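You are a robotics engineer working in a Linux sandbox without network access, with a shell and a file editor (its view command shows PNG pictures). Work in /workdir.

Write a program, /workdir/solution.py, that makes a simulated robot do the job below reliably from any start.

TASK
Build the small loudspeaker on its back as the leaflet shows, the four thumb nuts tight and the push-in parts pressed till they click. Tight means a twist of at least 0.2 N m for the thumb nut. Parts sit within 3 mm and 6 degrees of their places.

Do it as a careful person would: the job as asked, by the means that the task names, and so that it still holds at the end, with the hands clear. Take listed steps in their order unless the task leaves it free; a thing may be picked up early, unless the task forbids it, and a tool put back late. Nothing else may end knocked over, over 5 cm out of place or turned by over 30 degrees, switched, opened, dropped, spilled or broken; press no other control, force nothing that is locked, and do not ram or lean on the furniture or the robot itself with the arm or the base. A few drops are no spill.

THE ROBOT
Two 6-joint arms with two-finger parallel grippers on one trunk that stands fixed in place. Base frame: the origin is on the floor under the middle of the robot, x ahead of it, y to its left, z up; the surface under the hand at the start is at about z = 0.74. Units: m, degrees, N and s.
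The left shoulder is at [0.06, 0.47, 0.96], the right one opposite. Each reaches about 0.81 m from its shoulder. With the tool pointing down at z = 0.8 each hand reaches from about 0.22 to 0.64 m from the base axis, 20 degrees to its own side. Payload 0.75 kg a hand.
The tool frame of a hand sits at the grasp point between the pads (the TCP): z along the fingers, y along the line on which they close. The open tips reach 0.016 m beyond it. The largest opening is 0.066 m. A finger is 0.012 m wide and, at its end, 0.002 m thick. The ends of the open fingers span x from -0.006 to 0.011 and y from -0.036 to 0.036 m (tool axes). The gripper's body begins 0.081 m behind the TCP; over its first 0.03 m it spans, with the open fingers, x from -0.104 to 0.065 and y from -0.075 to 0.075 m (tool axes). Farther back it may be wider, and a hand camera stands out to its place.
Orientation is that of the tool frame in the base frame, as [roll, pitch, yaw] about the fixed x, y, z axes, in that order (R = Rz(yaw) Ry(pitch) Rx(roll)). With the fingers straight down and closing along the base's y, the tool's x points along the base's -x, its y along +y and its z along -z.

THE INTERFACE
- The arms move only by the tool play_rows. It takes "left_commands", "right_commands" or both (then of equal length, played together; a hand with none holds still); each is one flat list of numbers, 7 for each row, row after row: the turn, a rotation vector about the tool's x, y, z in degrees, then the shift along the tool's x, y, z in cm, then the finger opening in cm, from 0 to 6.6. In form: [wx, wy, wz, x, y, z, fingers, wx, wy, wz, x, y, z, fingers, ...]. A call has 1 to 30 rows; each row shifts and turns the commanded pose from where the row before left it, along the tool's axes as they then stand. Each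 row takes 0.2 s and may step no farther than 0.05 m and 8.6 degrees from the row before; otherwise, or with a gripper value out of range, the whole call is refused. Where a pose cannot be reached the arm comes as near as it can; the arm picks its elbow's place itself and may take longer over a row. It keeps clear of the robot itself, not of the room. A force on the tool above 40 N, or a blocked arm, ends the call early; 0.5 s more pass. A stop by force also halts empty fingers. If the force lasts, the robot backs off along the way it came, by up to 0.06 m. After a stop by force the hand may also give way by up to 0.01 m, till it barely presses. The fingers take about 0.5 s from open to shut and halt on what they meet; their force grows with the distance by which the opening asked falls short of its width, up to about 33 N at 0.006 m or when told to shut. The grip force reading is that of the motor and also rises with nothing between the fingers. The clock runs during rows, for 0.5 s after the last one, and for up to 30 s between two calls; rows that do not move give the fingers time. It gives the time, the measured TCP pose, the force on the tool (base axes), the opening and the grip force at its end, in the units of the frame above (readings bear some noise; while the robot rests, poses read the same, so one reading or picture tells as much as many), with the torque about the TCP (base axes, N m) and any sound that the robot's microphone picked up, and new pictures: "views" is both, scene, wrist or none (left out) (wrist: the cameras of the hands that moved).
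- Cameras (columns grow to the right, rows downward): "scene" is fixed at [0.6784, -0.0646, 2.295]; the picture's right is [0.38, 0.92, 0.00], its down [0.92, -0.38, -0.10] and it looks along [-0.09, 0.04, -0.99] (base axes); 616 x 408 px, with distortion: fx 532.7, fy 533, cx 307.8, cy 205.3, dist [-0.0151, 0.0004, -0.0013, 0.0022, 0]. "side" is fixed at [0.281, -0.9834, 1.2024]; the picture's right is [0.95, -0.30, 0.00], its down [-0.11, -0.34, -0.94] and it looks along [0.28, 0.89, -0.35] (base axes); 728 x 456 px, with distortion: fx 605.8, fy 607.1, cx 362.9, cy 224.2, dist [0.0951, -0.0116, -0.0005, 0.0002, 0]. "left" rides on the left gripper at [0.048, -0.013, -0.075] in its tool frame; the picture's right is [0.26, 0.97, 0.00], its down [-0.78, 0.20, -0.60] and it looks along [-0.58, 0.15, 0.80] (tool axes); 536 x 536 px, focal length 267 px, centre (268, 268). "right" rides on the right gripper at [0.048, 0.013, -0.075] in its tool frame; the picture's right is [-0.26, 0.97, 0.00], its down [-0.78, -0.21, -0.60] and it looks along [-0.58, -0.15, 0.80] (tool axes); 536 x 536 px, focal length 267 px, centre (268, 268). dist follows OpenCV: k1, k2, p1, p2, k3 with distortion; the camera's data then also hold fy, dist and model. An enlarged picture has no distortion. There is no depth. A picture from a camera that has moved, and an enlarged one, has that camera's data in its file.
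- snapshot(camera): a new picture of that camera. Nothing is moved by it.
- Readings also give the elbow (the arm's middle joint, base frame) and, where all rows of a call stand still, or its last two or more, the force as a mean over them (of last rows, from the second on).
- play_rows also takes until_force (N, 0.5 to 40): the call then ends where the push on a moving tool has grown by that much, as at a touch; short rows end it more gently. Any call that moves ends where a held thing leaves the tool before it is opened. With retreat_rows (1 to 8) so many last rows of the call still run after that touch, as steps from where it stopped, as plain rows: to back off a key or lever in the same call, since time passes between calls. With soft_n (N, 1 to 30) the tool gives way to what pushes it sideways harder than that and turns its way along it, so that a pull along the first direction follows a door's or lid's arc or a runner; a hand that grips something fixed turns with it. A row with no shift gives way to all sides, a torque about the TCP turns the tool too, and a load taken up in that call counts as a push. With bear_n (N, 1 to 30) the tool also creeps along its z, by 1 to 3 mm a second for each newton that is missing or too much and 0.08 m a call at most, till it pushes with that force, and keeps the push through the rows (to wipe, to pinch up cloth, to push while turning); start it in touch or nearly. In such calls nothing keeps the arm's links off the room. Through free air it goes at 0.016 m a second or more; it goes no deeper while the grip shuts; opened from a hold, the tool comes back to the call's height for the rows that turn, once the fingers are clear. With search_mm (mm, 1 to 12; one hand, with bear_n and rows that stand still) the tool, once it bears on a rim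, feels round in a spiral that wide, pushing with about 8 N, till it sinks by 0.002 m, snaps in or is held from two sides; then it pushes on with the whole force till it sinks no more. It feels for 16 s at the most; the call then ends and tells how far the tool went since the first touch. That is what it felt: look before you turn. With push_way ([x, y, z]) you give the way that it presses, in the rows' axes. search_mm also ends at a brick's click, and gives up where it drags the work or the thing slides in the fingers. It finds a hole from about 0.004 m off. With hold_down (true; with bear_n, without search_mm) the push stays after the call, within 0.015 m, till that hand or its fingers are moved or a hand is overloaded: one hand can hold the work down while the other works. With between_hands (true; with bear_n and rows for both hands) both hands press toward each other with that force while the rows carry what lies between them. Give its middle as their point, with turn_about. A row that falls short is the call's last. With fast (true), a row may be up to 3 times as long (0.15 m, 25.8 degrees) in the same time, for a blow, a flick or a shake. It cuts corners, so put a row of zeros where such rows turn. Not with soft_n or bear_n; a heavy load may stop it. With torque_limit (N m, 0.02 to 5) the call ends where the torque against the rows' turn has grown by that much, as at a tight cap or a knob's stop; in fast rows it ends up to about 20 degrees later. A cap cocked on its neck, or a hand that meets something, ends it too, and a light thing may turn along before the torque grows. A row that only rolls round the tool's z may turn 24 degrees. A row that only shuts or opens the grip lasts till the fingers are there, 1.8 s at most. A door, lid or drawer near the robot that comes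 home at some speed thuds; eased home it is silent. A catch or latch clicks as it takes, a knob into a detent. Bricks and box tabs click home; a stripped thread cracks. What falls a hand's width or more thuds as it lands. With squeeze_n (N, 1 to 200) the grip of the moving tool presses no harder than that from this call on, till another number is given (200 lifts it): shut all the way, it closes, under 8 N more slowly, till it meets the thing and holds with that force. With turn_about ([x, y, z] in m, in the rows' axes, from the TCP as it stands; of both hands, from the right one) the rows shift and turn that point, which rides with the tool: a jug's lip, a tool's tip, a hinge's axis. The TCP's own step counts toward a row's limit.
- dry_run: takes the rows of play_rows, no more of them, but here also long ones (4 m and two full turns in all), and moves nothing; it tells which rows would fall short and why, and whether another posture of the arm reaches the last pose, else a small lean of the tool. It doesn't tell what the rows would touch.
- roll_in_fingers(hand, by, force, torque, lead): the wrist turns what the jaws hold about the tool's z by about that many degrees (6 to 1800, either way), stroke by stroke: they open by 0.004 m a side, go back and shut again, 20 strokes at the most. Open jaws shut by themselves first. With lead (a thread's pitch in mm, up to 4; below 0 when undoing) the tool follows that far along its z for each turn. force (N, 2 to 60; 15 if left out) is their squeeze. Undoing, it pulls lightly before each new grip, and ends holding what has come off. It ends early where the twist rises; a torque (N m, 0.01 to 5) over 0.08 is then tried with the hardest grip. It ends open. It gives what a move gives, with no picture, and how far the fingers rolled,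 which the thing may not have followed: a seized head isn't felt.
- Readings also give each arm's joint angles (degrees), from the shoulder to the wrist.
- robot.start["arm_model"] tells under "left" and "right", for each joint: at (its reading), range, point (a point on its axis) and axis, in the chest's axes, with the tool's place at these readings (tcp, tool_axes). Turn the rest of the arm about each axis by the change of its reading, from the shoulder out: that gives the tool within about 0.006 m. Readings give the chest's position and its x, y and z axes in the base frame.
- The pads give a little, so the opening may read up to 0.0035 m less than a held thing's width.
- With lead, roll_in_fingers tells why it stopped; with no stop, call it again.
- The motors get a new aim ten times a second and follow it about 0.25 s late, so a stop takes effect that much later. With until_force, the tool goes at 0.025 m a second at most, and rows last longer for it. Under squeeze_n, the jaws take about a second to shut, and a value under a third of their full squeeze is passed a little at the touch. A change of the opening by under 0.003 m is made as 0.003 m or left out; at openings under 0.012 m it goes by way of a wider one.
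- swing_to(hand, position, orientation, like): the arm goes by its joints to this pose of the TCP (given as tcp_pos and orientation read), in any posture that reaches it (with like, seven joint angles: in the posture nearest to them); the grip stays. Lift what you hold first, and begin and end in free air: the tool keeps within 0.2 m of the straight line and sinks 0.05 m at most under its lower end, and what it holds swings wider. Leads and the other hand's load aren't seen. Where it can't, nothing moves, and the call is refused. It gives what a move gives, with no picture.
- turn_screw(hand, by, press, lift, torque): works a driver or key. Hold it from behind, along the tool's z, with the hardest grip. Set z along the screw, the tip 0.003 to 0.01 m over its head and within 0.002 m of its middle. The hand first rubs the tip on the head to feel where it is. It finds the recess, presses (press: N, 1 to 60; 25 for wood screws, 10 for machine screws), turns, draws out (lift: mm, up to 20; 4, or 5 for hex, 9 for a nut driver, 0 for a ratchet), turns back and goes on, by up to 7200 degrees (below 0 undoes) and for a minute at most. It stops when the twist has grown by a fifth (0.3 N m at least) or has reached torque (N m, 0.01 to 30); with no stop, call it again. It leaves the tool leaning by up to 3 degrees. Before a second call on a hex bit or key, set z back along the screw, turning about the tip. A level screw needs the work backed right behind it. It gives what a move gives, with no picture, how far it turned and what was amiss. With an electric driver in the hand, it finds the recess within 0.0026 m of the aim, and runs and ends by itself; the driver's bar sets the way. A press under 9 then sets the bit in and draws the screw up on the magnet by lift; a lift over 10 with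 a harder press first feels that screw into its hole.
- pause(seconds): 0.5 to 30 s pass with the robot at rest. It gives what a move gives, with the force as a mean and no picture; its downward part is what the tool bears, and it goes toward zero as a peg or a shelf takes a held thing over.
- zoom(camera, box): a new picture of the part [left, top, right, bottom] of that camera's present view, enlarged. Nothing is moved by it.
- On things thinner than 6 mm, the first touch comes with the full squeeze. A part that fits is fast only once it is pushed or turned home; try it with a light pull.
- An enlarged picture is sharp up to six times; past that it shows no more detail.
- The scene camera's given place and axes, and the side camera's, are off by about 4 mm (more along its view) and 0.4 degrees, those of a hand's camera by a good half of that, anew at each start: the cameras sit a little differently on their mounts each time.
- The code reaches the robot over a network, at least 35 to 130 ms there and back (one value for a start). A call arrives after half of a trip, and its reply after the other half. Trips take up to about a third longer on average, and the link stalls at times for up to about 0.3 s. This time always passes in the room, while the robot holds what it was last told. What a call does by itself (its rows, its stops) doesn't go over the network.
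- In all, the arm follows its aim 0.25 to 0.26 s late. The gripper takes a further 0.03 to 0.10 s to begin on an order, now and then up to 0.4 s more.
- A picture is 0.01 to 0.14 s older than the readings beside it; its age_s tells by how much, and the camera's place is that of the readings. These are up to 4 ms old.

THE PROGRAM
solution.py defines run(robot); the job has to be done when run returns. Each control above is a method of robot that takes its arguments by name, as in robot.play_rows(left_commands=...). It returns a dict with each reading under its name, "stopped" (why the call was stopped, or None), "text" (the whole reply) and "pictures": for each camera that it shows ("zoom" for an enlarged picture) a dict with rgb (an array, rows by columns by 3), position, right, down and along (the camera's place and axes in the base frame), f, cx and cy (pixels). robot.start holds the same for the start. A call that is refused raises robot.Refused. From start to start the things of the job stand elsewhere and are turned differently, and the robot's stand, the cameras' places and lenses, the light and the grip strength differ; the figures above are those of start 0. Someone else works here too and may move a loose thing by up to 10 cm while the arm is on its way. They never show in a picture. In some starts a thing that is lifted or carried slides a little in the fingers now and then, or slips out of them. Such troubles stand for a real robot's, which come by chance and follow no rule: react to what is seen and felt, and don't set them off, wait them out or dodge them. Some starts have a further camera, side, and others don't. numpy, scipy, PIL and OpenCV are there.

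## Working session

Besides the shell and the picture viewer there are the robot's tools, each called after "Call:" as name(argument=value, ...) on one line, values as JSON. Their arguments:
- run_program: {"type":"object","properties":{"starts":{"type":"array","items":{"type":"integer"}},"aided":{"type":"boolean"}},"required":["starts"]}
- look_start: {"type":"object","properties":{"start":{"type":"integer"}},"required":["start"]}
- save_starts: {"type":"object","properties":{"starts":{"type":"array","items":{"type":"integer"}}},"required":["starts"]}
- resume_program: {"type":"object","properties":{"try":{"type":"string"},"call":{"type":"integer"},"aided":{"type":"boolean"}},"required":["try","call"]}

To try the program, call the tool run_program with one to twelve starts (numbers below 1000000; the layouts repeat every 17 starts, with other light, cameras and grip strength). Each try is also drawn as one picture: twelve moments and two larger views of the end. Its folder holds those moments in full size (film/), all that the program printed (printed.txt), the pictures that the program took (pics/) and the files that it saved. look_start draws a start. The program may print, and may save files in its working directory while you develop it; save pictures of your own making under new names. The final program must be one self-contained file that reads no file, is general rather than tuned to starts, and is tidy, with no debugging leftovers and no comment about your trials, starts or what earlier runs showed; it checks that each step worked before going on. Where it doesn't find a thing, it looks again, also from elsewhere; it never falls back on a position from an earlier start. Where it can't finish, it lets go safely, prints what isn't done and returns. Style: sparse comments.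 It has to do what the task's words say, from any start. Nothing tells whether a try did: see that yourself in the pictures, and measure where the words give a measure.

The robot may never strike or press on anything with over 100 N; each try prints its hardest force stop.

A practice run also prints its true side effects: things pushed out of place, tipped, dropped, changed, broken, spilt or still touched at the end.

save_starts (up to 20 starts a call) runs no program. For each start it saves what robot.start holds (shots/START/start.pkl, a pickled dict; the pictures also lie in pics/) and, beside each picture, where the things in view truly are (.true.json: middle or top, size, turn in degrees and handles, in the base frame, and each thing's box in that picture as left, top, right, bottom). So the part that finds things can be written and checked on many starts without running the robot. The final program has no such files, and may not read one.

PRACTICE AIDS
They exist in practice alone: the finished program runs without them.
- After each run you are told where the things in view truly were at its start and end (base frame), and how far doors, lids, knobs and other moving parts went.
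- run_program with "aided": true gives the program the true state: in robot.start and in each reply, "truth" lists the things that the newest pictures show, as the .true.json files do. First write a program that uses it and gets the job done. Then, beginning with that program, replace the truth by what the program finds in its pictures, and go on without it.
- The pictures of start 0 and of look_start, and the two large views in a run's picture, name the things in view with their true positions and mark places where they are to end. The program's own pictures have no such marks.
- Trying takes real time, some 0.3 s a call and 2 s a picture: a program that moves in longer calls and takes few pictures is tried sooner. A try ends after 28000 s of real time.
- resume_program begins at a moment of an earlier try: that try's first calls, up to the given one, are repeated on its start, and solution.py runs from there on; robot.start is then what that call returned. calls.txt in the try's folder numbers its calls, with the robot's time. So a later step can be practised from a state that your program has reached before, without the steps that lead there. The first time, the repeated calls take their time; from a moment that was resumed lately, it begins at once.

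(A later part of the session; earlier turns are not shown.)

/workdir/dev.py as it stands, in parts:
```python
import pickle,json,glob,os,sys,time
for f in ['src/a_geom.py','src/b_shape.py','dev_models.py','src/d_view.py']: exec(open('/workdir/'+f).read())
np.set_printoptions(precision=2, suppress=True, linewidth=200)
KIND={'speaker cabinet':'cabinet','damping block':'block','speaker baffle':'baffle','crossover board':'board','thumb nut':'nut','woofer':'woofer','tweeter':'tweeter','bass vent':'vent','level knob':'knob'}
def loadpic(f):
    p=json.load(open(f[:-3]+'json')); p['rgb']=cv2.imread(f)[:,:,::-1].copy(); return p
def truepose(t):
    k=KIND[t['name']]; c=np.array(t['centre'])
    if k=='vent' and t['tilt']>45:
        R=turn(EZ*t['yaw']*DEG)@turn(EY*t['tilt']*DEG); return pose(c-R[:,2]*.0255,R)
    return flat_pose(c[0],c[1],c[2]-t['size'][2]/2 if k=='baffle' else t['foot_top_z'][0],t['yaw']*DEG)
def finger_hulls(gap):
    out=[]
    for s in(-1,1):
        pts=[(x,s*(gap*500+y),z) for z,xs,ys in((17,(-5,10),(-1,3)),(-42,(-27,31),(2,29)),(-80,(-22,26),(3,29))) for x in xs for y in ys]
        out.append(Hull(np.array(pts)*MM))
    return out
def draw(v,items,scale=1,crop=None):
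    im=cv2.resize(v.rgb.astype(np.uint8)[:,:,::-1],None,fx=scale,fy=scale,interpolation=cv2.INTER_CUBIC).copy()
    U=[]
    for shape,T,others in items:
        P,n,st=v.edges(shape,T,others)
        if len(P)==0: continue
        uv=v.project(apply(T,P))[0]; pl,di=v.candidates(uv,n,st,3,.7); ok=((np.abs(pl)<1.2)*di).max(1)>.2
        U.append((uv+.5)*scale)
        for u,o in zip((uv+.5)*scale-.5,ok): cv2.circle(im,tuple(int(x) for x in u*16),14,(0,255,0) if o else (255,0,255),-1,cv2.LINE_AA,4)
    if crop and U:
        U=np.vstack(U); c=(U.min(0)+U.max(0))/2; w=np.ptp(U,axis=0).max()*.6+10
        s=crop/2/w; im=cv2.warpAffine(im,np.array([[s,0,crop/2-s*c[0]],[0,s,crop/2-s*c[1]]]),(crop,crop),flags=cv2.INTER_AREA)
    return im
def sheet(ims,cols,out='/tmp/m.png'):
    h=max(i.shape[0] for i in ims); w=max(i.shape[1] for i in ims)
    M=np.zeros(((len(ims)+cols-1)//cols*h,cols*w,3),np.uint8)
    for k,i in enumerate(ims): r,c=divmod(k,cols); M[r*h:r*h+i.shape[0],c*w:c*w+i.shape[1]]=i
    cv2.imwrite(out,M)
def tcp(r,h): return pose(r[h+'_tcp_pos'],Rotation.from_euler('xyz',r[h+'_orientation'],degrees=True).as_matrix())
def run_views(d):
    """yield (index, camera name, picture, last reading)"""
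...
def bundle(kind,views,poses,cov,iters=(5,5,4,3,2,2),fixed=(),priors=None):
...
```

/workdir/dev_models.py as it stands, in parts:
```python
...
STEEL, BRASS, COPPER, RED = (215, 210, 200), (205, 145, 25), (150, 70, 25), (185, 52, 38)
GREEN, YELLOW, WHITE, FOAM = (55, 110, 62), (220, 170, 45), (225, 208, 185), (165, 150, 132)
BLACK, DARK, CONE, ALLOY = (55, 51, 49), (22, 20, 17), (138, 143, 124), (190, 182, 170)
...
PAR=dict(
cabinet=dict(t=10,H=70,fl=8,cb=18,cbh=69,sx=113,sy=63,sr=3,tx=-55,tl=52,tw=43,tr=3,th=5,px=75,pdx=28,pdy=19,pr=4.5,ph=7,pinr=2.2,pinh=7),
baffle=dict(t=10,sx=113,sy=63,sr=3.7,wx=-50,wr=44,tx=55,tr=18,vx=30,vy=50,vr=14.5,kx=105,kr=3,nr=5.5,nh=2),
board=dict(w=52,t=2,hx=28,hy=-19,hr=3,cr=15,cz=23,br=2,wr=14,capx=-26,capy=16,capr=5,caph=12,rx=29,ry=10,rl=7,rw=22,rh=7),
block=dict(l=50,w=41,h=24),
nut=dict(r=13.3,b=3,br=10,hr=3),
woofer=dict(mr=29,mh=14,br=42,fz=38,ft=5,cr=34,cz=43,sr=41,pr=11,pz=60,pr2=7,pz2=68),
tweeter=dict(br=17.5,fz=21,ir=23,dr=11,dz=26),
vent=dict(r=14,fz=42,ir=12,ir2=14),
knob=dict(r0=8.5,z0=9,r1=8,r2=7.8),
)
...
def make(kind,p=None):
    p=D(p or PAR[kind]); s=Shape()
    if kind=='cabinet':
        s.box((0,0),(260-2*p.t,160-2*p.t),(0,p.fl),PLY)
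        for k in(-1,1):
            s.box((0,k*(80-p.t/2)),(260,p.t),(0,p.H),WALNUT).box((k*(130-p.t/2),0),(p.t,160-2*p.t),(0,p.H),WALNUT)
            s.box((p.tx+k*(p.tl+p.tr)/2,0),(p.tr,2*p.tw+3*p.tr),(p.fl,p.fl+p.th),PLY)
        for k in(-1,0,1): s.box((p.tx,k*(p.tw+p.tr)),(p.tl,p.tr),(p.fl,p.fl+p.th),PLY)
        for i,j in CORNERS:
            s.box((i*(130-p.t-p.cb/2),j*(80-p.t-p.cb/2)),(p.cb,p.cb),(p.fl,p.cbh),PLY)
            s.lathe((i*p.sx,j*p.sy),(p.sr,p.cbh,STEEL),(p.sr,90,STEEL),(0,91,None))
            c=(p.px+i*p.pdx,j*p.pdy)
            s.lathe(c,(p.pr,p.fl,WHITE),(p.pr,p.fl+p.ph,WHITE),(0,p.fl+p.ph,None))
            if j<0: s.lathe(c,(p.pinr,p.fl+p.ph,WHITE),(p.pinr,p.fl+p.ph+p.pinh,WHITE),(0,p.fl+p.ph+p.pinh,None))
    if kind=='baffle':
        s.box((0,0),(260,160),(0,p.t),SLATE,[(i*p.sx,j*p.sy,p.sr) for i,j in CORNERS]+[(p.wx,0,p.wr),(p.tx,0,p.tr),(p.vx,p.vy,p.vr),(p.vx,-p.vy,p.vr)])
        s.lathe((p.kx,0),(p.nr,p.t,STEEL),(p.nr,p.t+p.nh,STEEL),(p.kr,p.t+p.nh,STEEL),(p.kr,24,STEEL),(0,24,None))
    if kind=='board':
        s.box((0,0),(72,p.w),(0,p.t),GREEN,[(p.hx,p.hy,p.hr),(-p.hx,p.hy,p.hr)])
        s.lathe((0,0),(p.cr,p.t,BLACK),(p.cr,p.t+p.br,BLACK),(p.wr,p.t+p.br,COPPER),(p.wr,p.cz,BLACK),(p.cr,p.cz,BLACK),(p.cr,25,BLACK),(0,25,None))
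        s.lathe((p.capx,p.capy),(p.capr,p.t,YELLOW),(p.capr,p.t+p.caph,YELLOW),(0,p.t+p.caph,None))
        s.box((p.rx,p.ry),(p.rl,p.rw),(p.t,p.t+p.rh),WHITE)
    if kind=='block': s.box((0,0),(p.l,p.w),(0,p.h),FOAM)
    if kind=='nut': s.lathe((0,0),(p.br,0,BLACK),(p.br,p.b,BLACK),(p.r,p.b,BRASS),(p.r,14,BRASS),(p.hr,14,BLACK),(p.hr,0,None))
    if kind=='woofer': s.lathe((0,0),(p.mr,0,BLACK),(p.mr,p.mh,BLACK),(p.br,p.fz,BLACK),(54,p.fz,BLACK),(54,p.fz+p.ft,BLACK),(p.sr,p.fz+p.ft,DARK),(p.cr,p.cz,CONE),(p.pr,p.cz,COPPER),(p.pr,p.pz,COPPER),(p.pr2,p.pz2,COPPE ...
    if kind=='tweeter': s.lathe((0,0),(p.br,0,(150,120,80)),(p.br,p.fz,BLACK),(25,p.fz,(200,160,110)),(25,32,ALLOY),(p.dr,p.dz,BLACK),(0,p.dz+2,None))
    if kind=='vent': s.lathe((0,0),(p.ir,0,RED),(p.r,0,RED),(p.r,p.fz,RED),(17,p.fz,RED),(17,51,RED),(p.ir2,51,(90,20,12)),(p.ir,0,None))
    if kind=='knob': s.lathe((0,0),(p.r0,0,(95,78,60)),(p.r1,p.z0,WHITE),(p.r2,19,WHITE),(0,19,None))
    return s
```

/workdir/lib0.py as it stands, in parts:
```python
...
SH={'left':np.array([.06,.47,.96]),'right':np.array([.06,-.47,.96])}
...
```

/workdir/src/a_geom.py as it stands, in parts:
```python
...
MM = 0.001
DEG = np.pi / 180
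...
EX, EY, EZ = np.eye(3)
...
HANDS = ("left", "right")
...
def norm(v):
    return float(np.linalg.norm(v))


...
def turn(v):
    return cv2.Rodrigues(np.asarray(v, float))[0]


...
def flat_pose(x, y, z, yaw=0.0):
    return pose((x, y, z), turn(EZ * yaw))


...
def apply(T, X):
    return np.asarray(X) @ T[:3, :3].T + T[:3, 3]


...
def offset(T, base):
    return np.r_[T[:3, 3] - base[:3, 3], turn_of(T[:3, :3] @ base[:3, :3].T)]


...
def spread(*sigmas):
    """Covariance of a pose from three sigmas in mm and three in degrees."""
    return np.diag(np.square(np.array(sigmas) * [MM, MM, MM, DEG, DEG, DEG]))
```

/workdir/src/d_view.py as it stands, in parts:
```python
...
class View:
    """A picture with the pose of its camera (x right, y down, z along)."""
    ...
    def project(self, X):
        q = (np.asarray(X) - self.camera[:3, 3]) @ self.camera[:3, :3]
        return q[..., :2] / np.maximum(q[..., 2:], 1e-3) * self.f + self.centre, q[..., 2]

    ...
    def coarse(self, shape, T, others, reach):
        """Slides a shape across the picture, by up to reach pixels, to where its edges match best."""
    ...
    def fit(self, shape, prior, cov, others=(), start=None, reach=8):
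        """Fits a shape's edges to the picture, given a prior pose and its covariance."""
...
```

View /tmp/m.png

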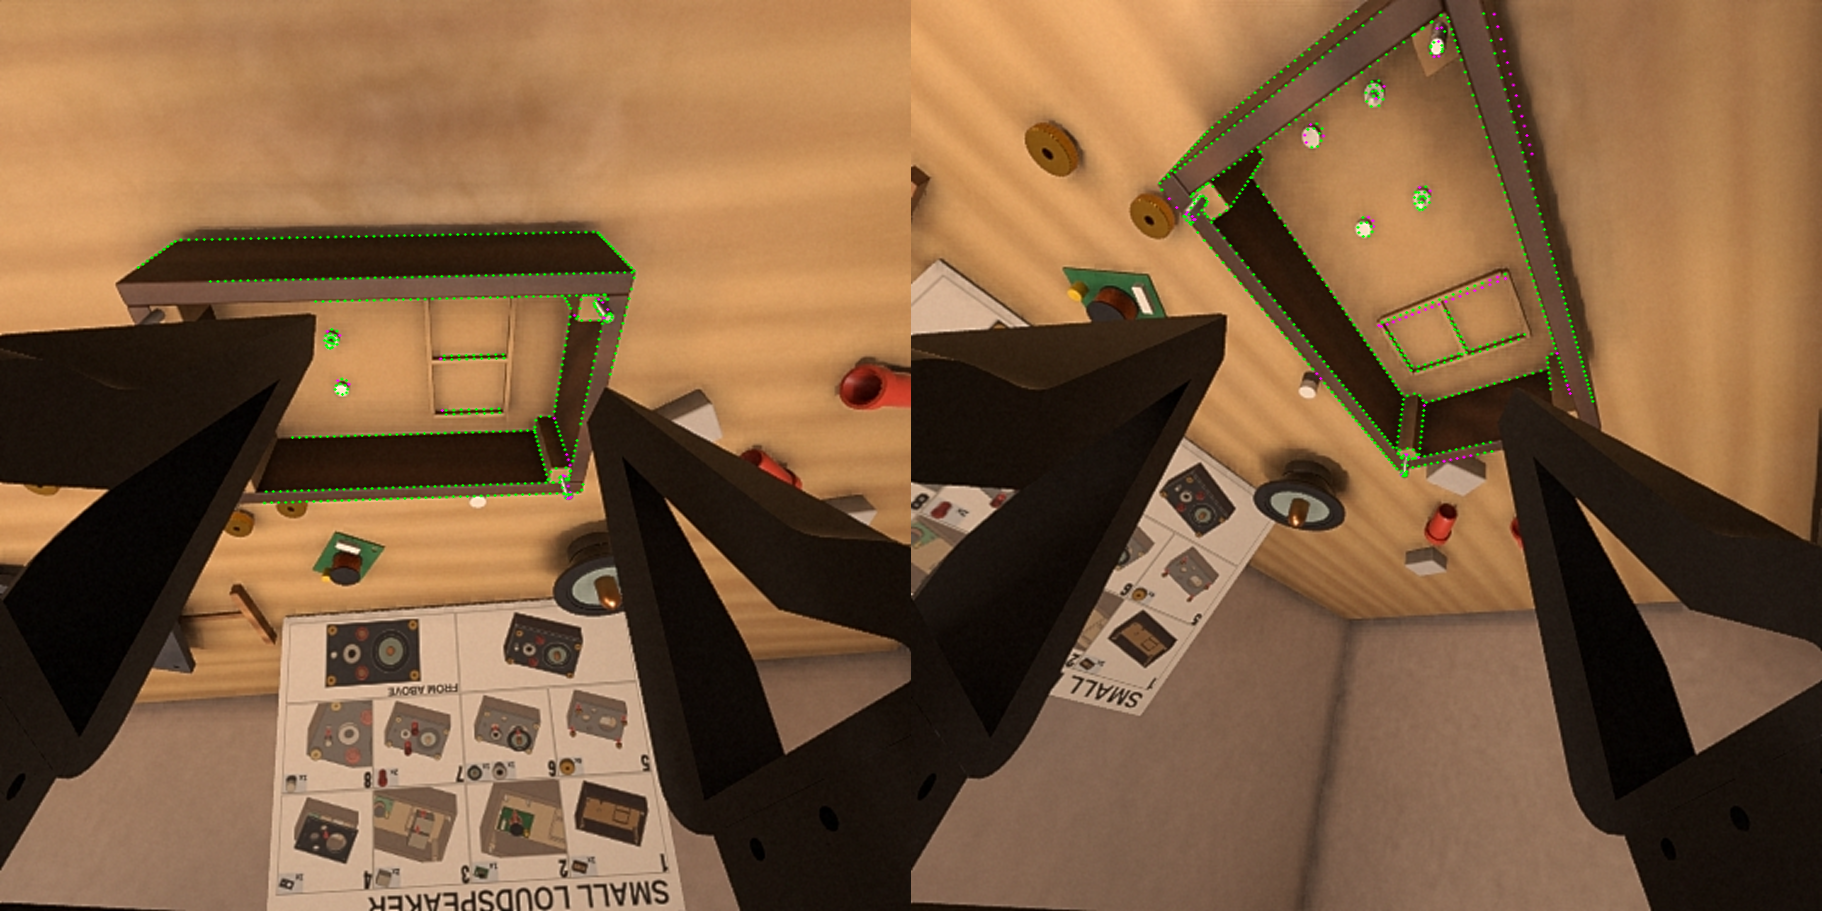

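```bash
cd /workdir; python3 - <<'EOF'
import re
s=open('dev_models.py').read()
s=re.sub(r"cabinet=dict\(.*\),\n","cabinet=dict(t=11.6,H=72,fl=10.3,cb=14,cbh=71.6,sx=114,sy=64,sr=2.4,tx=-53,tl=52,tw=43,tr=3.5,th=5.5,px=72.2,pdx=28,pdy=19.6,pr=4.5,ph=6.8,pinr=2.2,pinh=7.4),\n",s)
open('dev_models.py','w').write(s)
EOF
cat >> dev.py <<'EOF'
def rect(v,T,z,x0,x1,y0,y1,k=5,grid=10):
    X,Y=np.meshgrid(np.arange(x0,x1,1/k),np.arange(y1,y0,-1/k))
    uv=v.project(apply(T,np.stack([X,Y,0*X+z],-1)*MM))[0].astype(np.float32)
    im=cv2.remap(v.rgb.astype(np.uint8)[:,:,::-1],uv,None,cv2.INTER_CUBIC)
    return im
def gridon(im,x0,x1,y0,y1,k,grid=10):
    for x in range(int(np.ceil(x0/grid))*grid,int(x1),grid):
        for y in range(int(np.ceil(y0/grid))*grid,int(y1),grid): cv2.circle(im,(int((x-x0)*k),int((y1-y)*k)),1,(255,255,0),-1)
        cv2.putText(im,str(x),(int((x-x0)*k)-10,10),0,.35,(255,255,255))
    for y in range(int(np.ceil(y0/grid))*grid,int(y1),grid): cv2.putText(im,str(y),(0,int((y1-y)*k)+4),0,.35,(255,255,255))
    return im
EOF
cat > t3.py <<'EOF'
exec(open('dev.py').read())
cab=make('cabinet')
v=View(loadpic('runs/003_start0/pics/007_left.png')); H=tcp({'left_tcp_pos':[0.4793,0.0508,0.991],'left_orientation':[-179.8,10,159.5]},'left'); v.fingers=[(h,H) for h in finger_hulls(.066)]
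T0=flat_pose(.601,-.062,.74,175*DEG)
T,sc=v.coarse(cab,T0,[],36); F=v.fit(cab,T0,spread(15,15,15,4,4,4),start=T,reach=16); print(F.quality)
M=0
for f in sorted(glob.glob('runs/003_start0/pics/*zoom.png')):
    z=View(loadpic(f)); im=rect(z,F.pose,15.8,-95,-10,-60,60,7); M=np.maximum(M,im)
ims=[gridon(M,-95,-10,-60,60,7)]
out=pickle.load(open('/tmp/cabfits.pkl','rb'))
for k in (0,3):
    d,f,c,r,T0,T,q=out[k]
    v=View(loadpic(f)); H=tcp(r,c); v.fingers=[(h,H) for h in finger_hulls(r[c+'_finger_gap'])]
    F=v.fit(cab,T,spread(15,15,15,4,4,4),reach=8)
    ims.append(gridon(rect(v,F.pose,15.8,-95,-10,-60,60,7),-95,-10,-60,60,7))
sheet(ims,3)
EOF
python3 t3.py
cat > t4.py <<'EOF'
exec(open('dev.py').read())
names={7:'baffle',14:'board',21:'nut',28:'woofer',35:'tweeter',42:'vent',49:'knob'}
G={}
for i,c,f,r,st in run_views('runs/006_start14'):
    if i<7 or c not in HANDS: continue
    k=names[max(j for j in names if j<=i)]
    v=View(loadpic(f)); H=tcp(r,c); v.fingers=[(h,H) for h in finger_hulls(r[c+'_finger_gap'])]; v.zoom=v.f/267.4
    ts=[truepose(t) for t in st['truth'] if KIND.get(t['name'])==k]; T0=min(ts,key=lambda T:norm(T[:2,3]-H[:2,3]))
    s=make(k)
    if 'zoom' not in f:
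        T,sc=v.coarse(s,T0,[],30); F=v.fit(s,T0,spread(15,15,15,3,3,3),start=T,reach=16 if k in('baffle','woofer') else 8); last=F.pose
    else:
        F=v.fit(s,T0,spread(15,15,15,3,3,3),start=last,reach=16)
    print(k,f[-12:],round(F.quality,2),offset(F.pose,T0)/[MM,MM,MM,DEG,DEG,DEG])
    G.setdefault(k,[]).append((v,F.pose,T0))
pickle.dump({k:[(None,a,b) for v,a,b in g] for k,g in G.items()},open('/tmp/G.pkl','wb'))
sheet([draw(v,[(make(k),T,[])],1.5,crop=330) for k,g in G.items() for v,T,_ in g[1::2]],6,'/tmp/m2.png')
EOF
python3 t4.py | grep zoom
```

```text
0.8988913389969919
baffle 008_zoom.png 0.65 [-0.28 -6.26  3.77  0.31  0.89  1.87]
baffle 011_zoom.png 0.58 [-6.13 11.1  -4.01  1.58  0.67  3.4 ]
baffle 013_zoom.png 0.76 [-7.26 -2.39  0.3   0.7   1.52  2.53]
board 017_zoom.png 0.57 [-1.36 -5.22 12.97 -0.52  1.07 -0.54]
board 019_zoom.png 0.35 [-8.69 -2.77 13.32 -3.04  0.78 -1.66]
board 022_zoom.png 0.46 [  0.11 -11.86   6.65   1.87  -1.19   0.02]
nut 025_zoom.png 0.49 [ 3.07 -9.03 -5.65 -0.44 -0.92 -0.  ]
nut 028_zoom.png 0.0 [0. 0. 0. 0. 0. 0.]
nut 030_zoom.png 0.33 [-6.36 -2.28 -7.21 -5.54  0.72  0.01]
woofer 034_zoom.png 0.78 [ 1.08 -7.04  7.95 -1.45 -1.05 -0.  ]
woofer 036_zoom.png 0.52 [-0.59 -7.83 14.31 -1.27 -1.51  0.  ]
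woofer 039_zoom.png 0.62 [  0.15 -12.35   9.33  -1.77  -1.08   0.  ]
tweeter 042_zoom.png 0.41 [ 3.46 -8.93 -1.19 -1.16  0.68 -0.  ]
tweeter 045_zoom.png 0.4 [ 0.75 -7.17  7.69 -0.16  0.24 -0.  ]
tweeter 047_zoom.png 0.36 [ 17.84 -14.27  19.23   1.89  -5.26   0.  ]
vent 051_zoom.png 0.23 [ 3.38 -2.54 -1.04  2.12  0.34 -3.39]
vent 053_zoom.png 0.23 [-4.03 -4.81 15.52  1.88  0.75  1.86]
vent 055_zoom.png 0.23 [ 8.14 -3.59 11.14  4.36  1.46  1.24]
knob 059_zoom.png 0.75 [  8.55 -11.48  -4.99  -3.35   0.11   0.  ]
knob 061_zoom.png 0.72 [-3.51  3.14 -8.61 -1.88 -0.9  -0.  ]
knob 063_zoom.png 0.72 [-1.32 -8.32 -8.02 -3.68 -0.11  0.  ]
```

View /tmp/m.png

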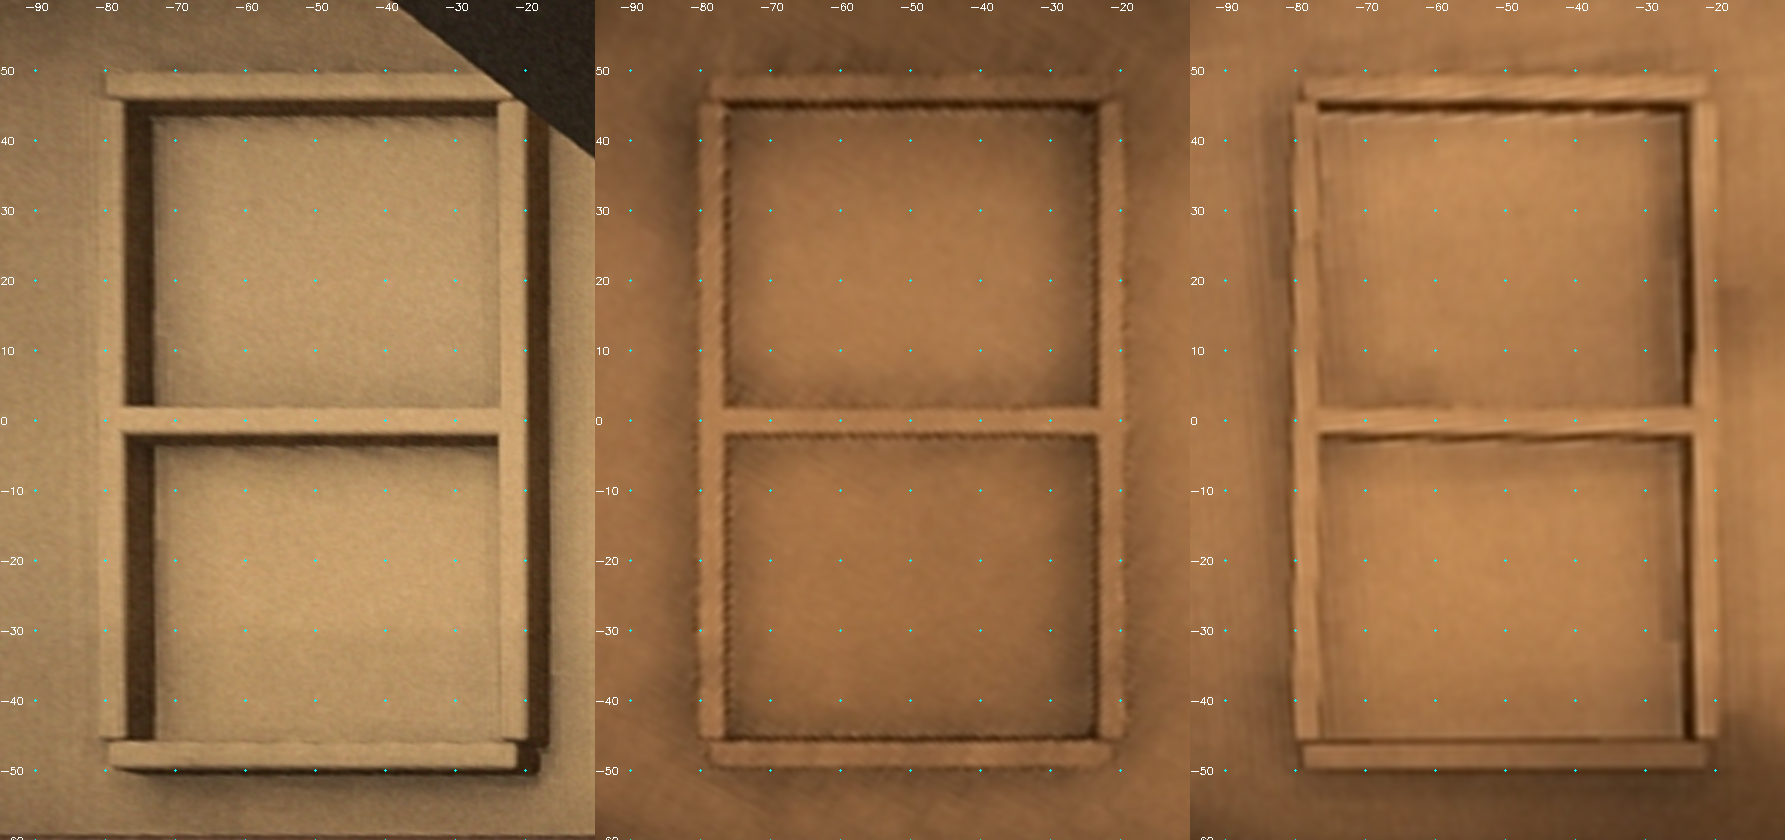

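View /tmp/m2.png

```text
read_image /tmp/m2.png failed: ret.returncode=1, ret.stderr=b'convert: the picture is 4824x3216 pixels; each side may be at most 4096\n'
```

```bash
cd /workdir; sed -i 's/tx=-53,tl=52,tw=43,tr=3.5/tx=-50,tl=53.5,tw=44,tr=3.5/' dev_models.py; sed -i 's/    if crop and U:/    if crop and not U: return cv2.resize(im,(crop,crop))\n    if crop and U:/' dev.py; python3 t4.py >/dev/null
```

```text
(no output)
```

View /tmp/m2.png

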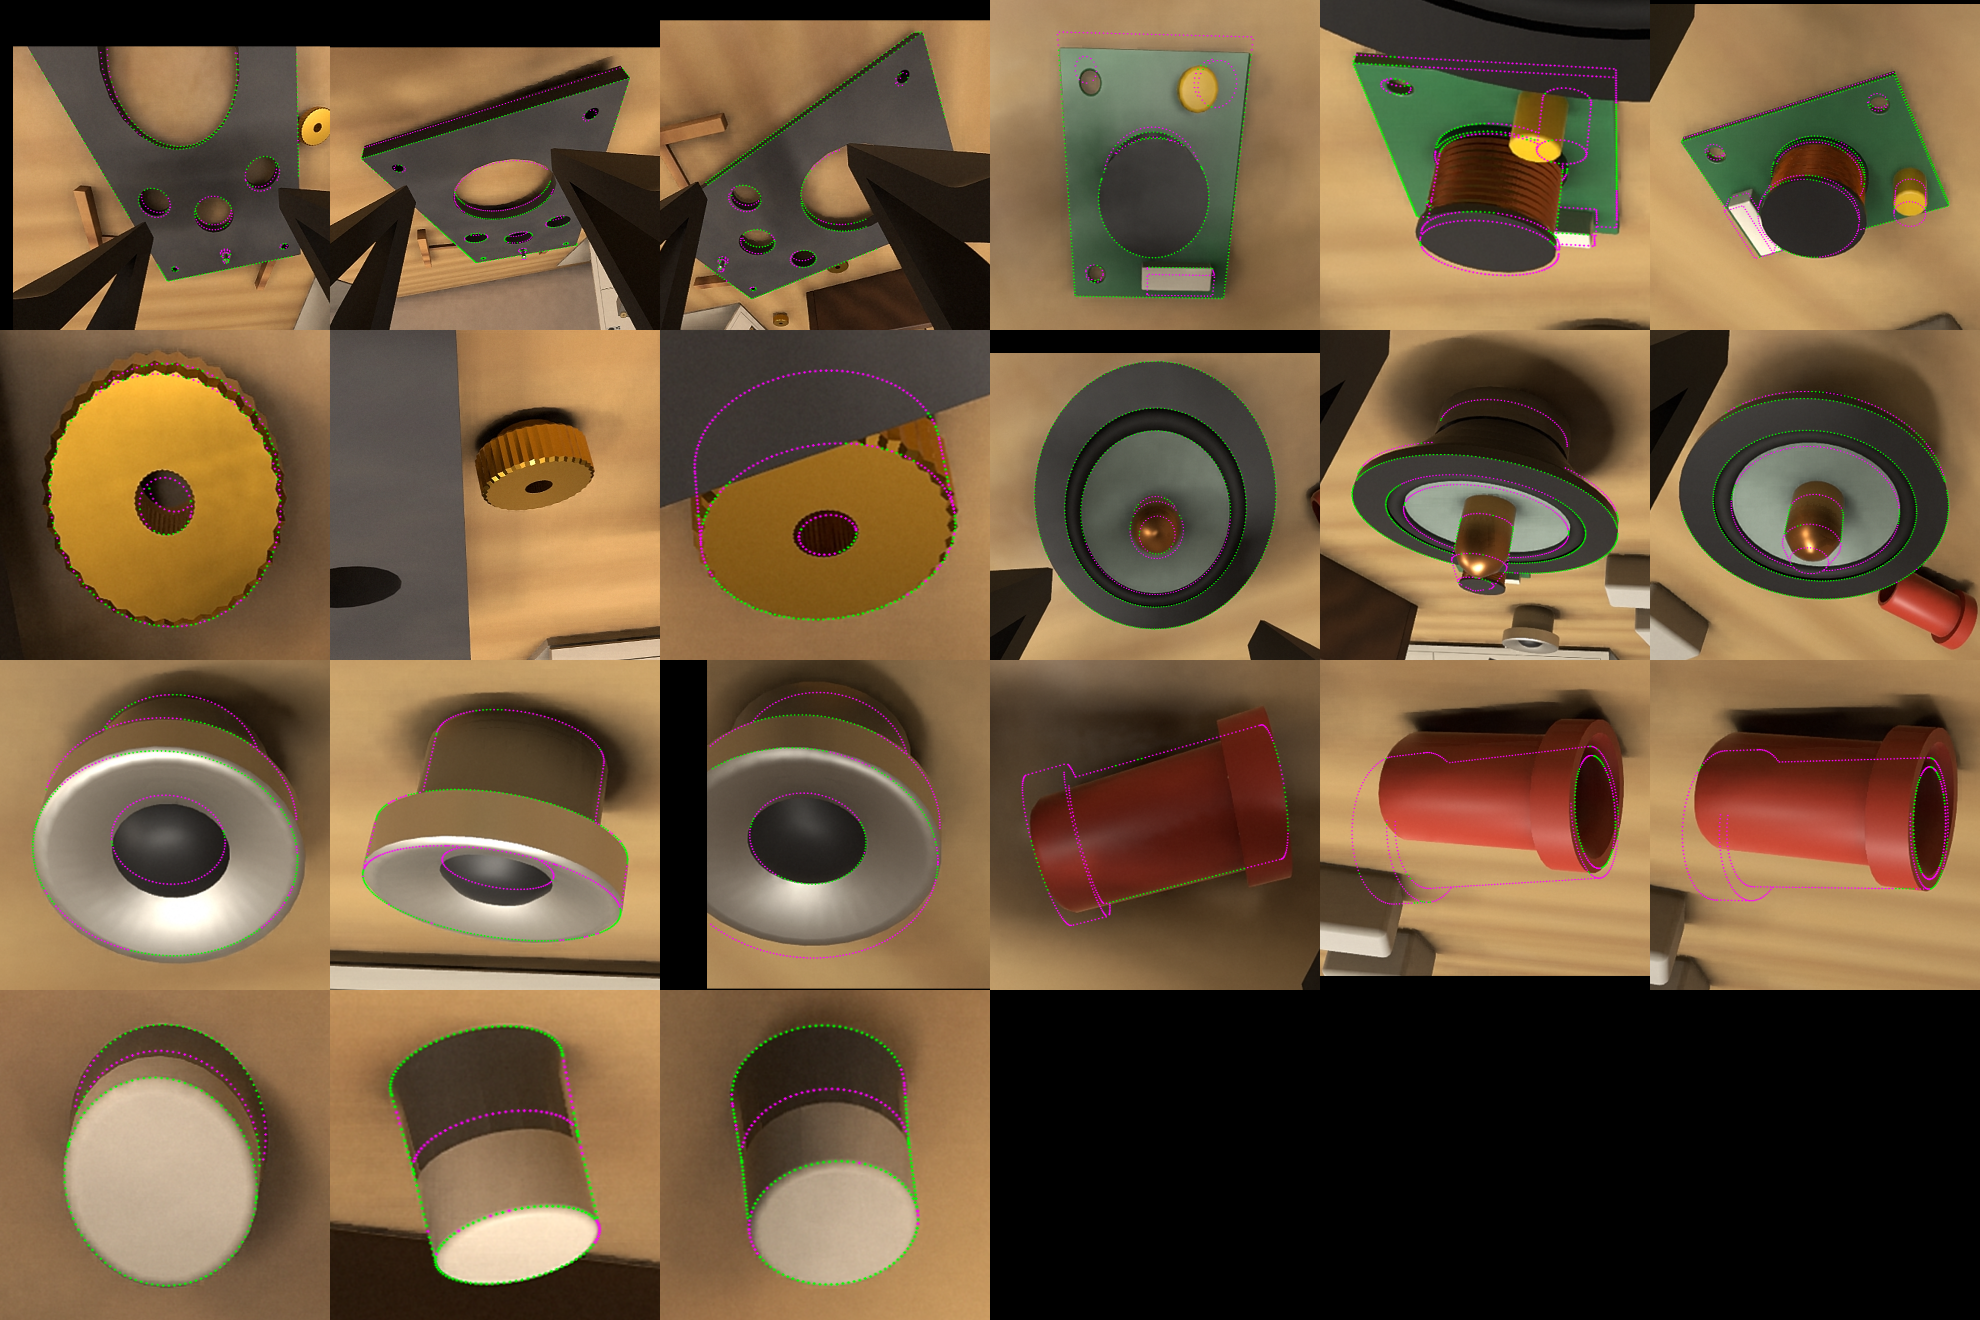

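```bash
cd /workdir; python3 - <<'EOF'
s=open('dev_models.py').read()
s=s.replace("board=dict(w=52,t=2,hx=28,hy=-19,hr=3,cr=15,cz=23,br=2,wr=14,capx=-26,capy=16,capr=5,caph=12,rx=29,ry=10,rl=7,rw=22,rh=7)",
"board=dict(l=72,w=55,t=2,hx=28,hy=-19.6,hr=3,cr=15.7,cz=23,ch=25,br=2,wr=14.5,capx=-26,capy=13,capr=5,caph=12,rx=28,ry=10.5,rl=7,rw=24,rh=7)")
s=s.replace("(72,p.w)","(p.l,p.w)").replace("(p.cr,25,BLACK),(0,25,None)","(p.cr,p.ch,BLACK),(0,p.ch,None)")
s=s.replace("baffle=dict(t=10,sx=113,sy=63,sr=3.7,wx=-50,wr=44,tx=55,tr=18,vx=30,vy=50,vr=14.5","baffle=dict(t=12,sx=114,sy=64,sr=3.7,wx=-50,wr=44,tx=56,tr=18,vx=31,vy=50,vr=14.5")
s=s.replace("woofer=dict(mr=29,mh=14,br=42,fz=38,ft=5,cr=34,cz=43,sr=41,pr=11,pz=60,pr2=7,pz2=68)","woofer=dict(mr=29,mh=14,br=42,fz=39,ft=6,cr=34,cz=43,sr=41,pr=11,pz=60,pr2=7,pz2=68,pb=40)")
s=s.replace("(p.pr,p.cz,COPPER),(p.pr,p.pz","(p.pr,p.pb,COPPER),(p.pr,p.pz")
s=s.replace("tweeter=dict(br=17.5,fz=21,ir=23,dr=11,dz=26)","tweeter=dict(br=17.5,fz=21,R=25,ir=23.5,H=32,ch=31,dr=11,dz=27.5)")
s=s.replace("(25,p.fz,(200,160,110)),(25,32,ALLOY),","(p.R,p.fz,(200,160,110)),(p.R,p.ch,ALLOY),(p.ir,p.H,ALLOY),")
s=s.replace("vent=dict(r=14,fz=42,ir=12,ir2=14)","vent=dict(r=14,fz=42,ir=11,ir2=14,r0=12.5,z0=3,R=17,H=51)")
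s=s.replace("(p.r,0,RED),(p.r,p.fz,RED),(17,p.fz,RED),(17,51,RED),(p.ir2,51,","(p.r0,0,RED),(p.r,p.z0,RED),(p.r,p.fz,RED),(p.R,p.fz,RED),(p.R,p.H,RED),(p.ir2,p.H,")
s=s.replace("knob=dict(r0=8.5,z0=9,r1=8,r2=7.8)","knob=dict(r0=8.5,z0=10.5,r1=8,r2=7.8,H=19)").replace("(p.r2,19,WHITE),(0,19,None)","(p.r2,p.H,WHITE),(0,p.H,None)")
s=s.replace("nut=dict(r=13.3,b=3,br=10,hr=3)","nut=dict(r=13.2,b=3.5,br=10,hr=3,H=14)").replace("(p.r,14,BRASS),(p.hr,14,BLACK)","(p.r,p.H,BRASS),(p.hr,p.H,BLACK)")
open('dev_models.py','w').write(s)
s=open('dev.py').read()
s=s.replace("R=turn(EZ*t['yaw']*DEG)@turn(EY*t['tilt']*DEG)","R=turn(EZ*(t['yaw']+180)*DEG)@turn(EY*t['tilt']*DEG)")
open('dev.py','w').write(s)
EOF
cat > t4.py <<'EOF'
exec(open('dev.py').read())
names={7:'baffle',14:'board',21:'nut',28:'woofer',35:'tweeter',42:'vent',49:'knob'}
G={}; SH={k:make(k) for k in PAR}
for i,c,f,r,st in run_views('runs/006_start14'):
    if i==0: continue
    if c=='side':
        k={2:'woofer',3:'tweeter',4:'vent',6:'knob',5:'board'}.get(i)
        for k in [k]+(['nut'] if i==6 else []):
            if not k: continue
            v=View(loadpic(f)); v.zoom=2
            ts=[truepose(t) for t in st['truth'] if KIND.get(t['name'])==k]; T0=min(ts,key=lambda T:norm(v.project(T[:3,3])[0]-v.size/2))
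            T,sc=v.coarse(SH[k],T0,[],60); T0=T; F=v.fit(SH[k],T,spread(5,5,5,1,1,3),reach=8)
            G.setdefault(k,[]).append((v,F.pose,T0))
        continue
    k=names[max(j for j in names if j<=i)]
    if k=='nut' and i>23 or f.endswith(('018_left.png','019_zoom.png')): continue
    v=View(loadpic(f)); H=tcp(r,c); v.fingers=[(h,H) for h in finger_hulls(r[c+'_finger_gap'])]; v.zoom=min(2,v.f/267.4)
    ts=[truepose(t) for t in st['truth'] if KIND.get(t['name'])==k]; T0=min(ts,key=lambda T:norm(T[:2,3]-H[:2,3]))
    s=SH[k]
    if 'zoom' not in f:
        T,sc=v.coarse(s,T0,[],30); F=v.fit(s,T0,spread(8,8,8,3,3,3),start=T,reach=16 if k in('baffle','woofer') else 8); last=F.pose
    else:
        F=v.fit(s,T0,spread(8,8,8,3,3,3),start=last,reach=16)
        G.setdefault(k,[]).append((v,F.pose,T0))
ims=[]
FIX=dict(board=['l'],woofer=[],tweeter=['R'],vent=['R'],knob=['H'],nut=['H'],baffle=[])
for k,g in G.items():
    V=[x[0] for x in g]; Ps=[x[1] for x in g]
    par=bundle(k,V,Ps,spread(8,8,8,2,2,3),iters=(5,5,4,3,3,2,2),priors=[x[2] for x in g],fixed=FIX[k])
    ims+=[draw(v,[(make(k,par),T,[])],1.5,crop=330) for v,T in list(zip(V,Ps))[:3]]
sheet(ims,6,'/tmp/m2.png')
EOF
python3 t4.py
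```

```text
woofer q 0.83 mr=29.92, mh=14.00, br=42.00, fz=45.15, ft=3.93, cr=34.11, cz=46.61, sr=40.95, pr=10.75, pz=63.67, pr2=7.91, pz2=74.58, pb=40.43
tweeter q 0.64 br=18.39, fz=22.26, R=25.00, ir=22.00, H=33.24, ch=31.52, dr=10.99, dz=28.52
vent q 0.9 r=13.12, fz=42.94, ir=10.07, ir2=13.92, r0=11.89, z0=1.77, R=17.00, H=52.22
board q 0.97 l=72.00, w=54.99, t=2.59, hx=28.06, hy=-19.01, hr=2.95, cr=15.93, cz=22.94, ch=24.89, br=2.18, wr=14.68, capx=-27.07, capy=12.10, capr=5.36, caph=11.75, rx=27.11, ry=9.06, rl=7.84, rw=23.88, rh=6.87
knob q 0.91 r0=8.58, z0=10.89, r1=7.86, r2=7.59, H=19.00
nut q 0.72 r=13.54, b=5.22, br=12.62, hr=3.47, H=14.00
baffle q 0.94 t=11.84, sx=114.02, sy=64.08, sr=3.61, wx=-50.04, wr=45.14, tx=58.03, tr=18.74, vx=30.07, vy=50.08, vr=13.45, kx=107.54, kr=2.20, nr=4.78, nh=2.22
```

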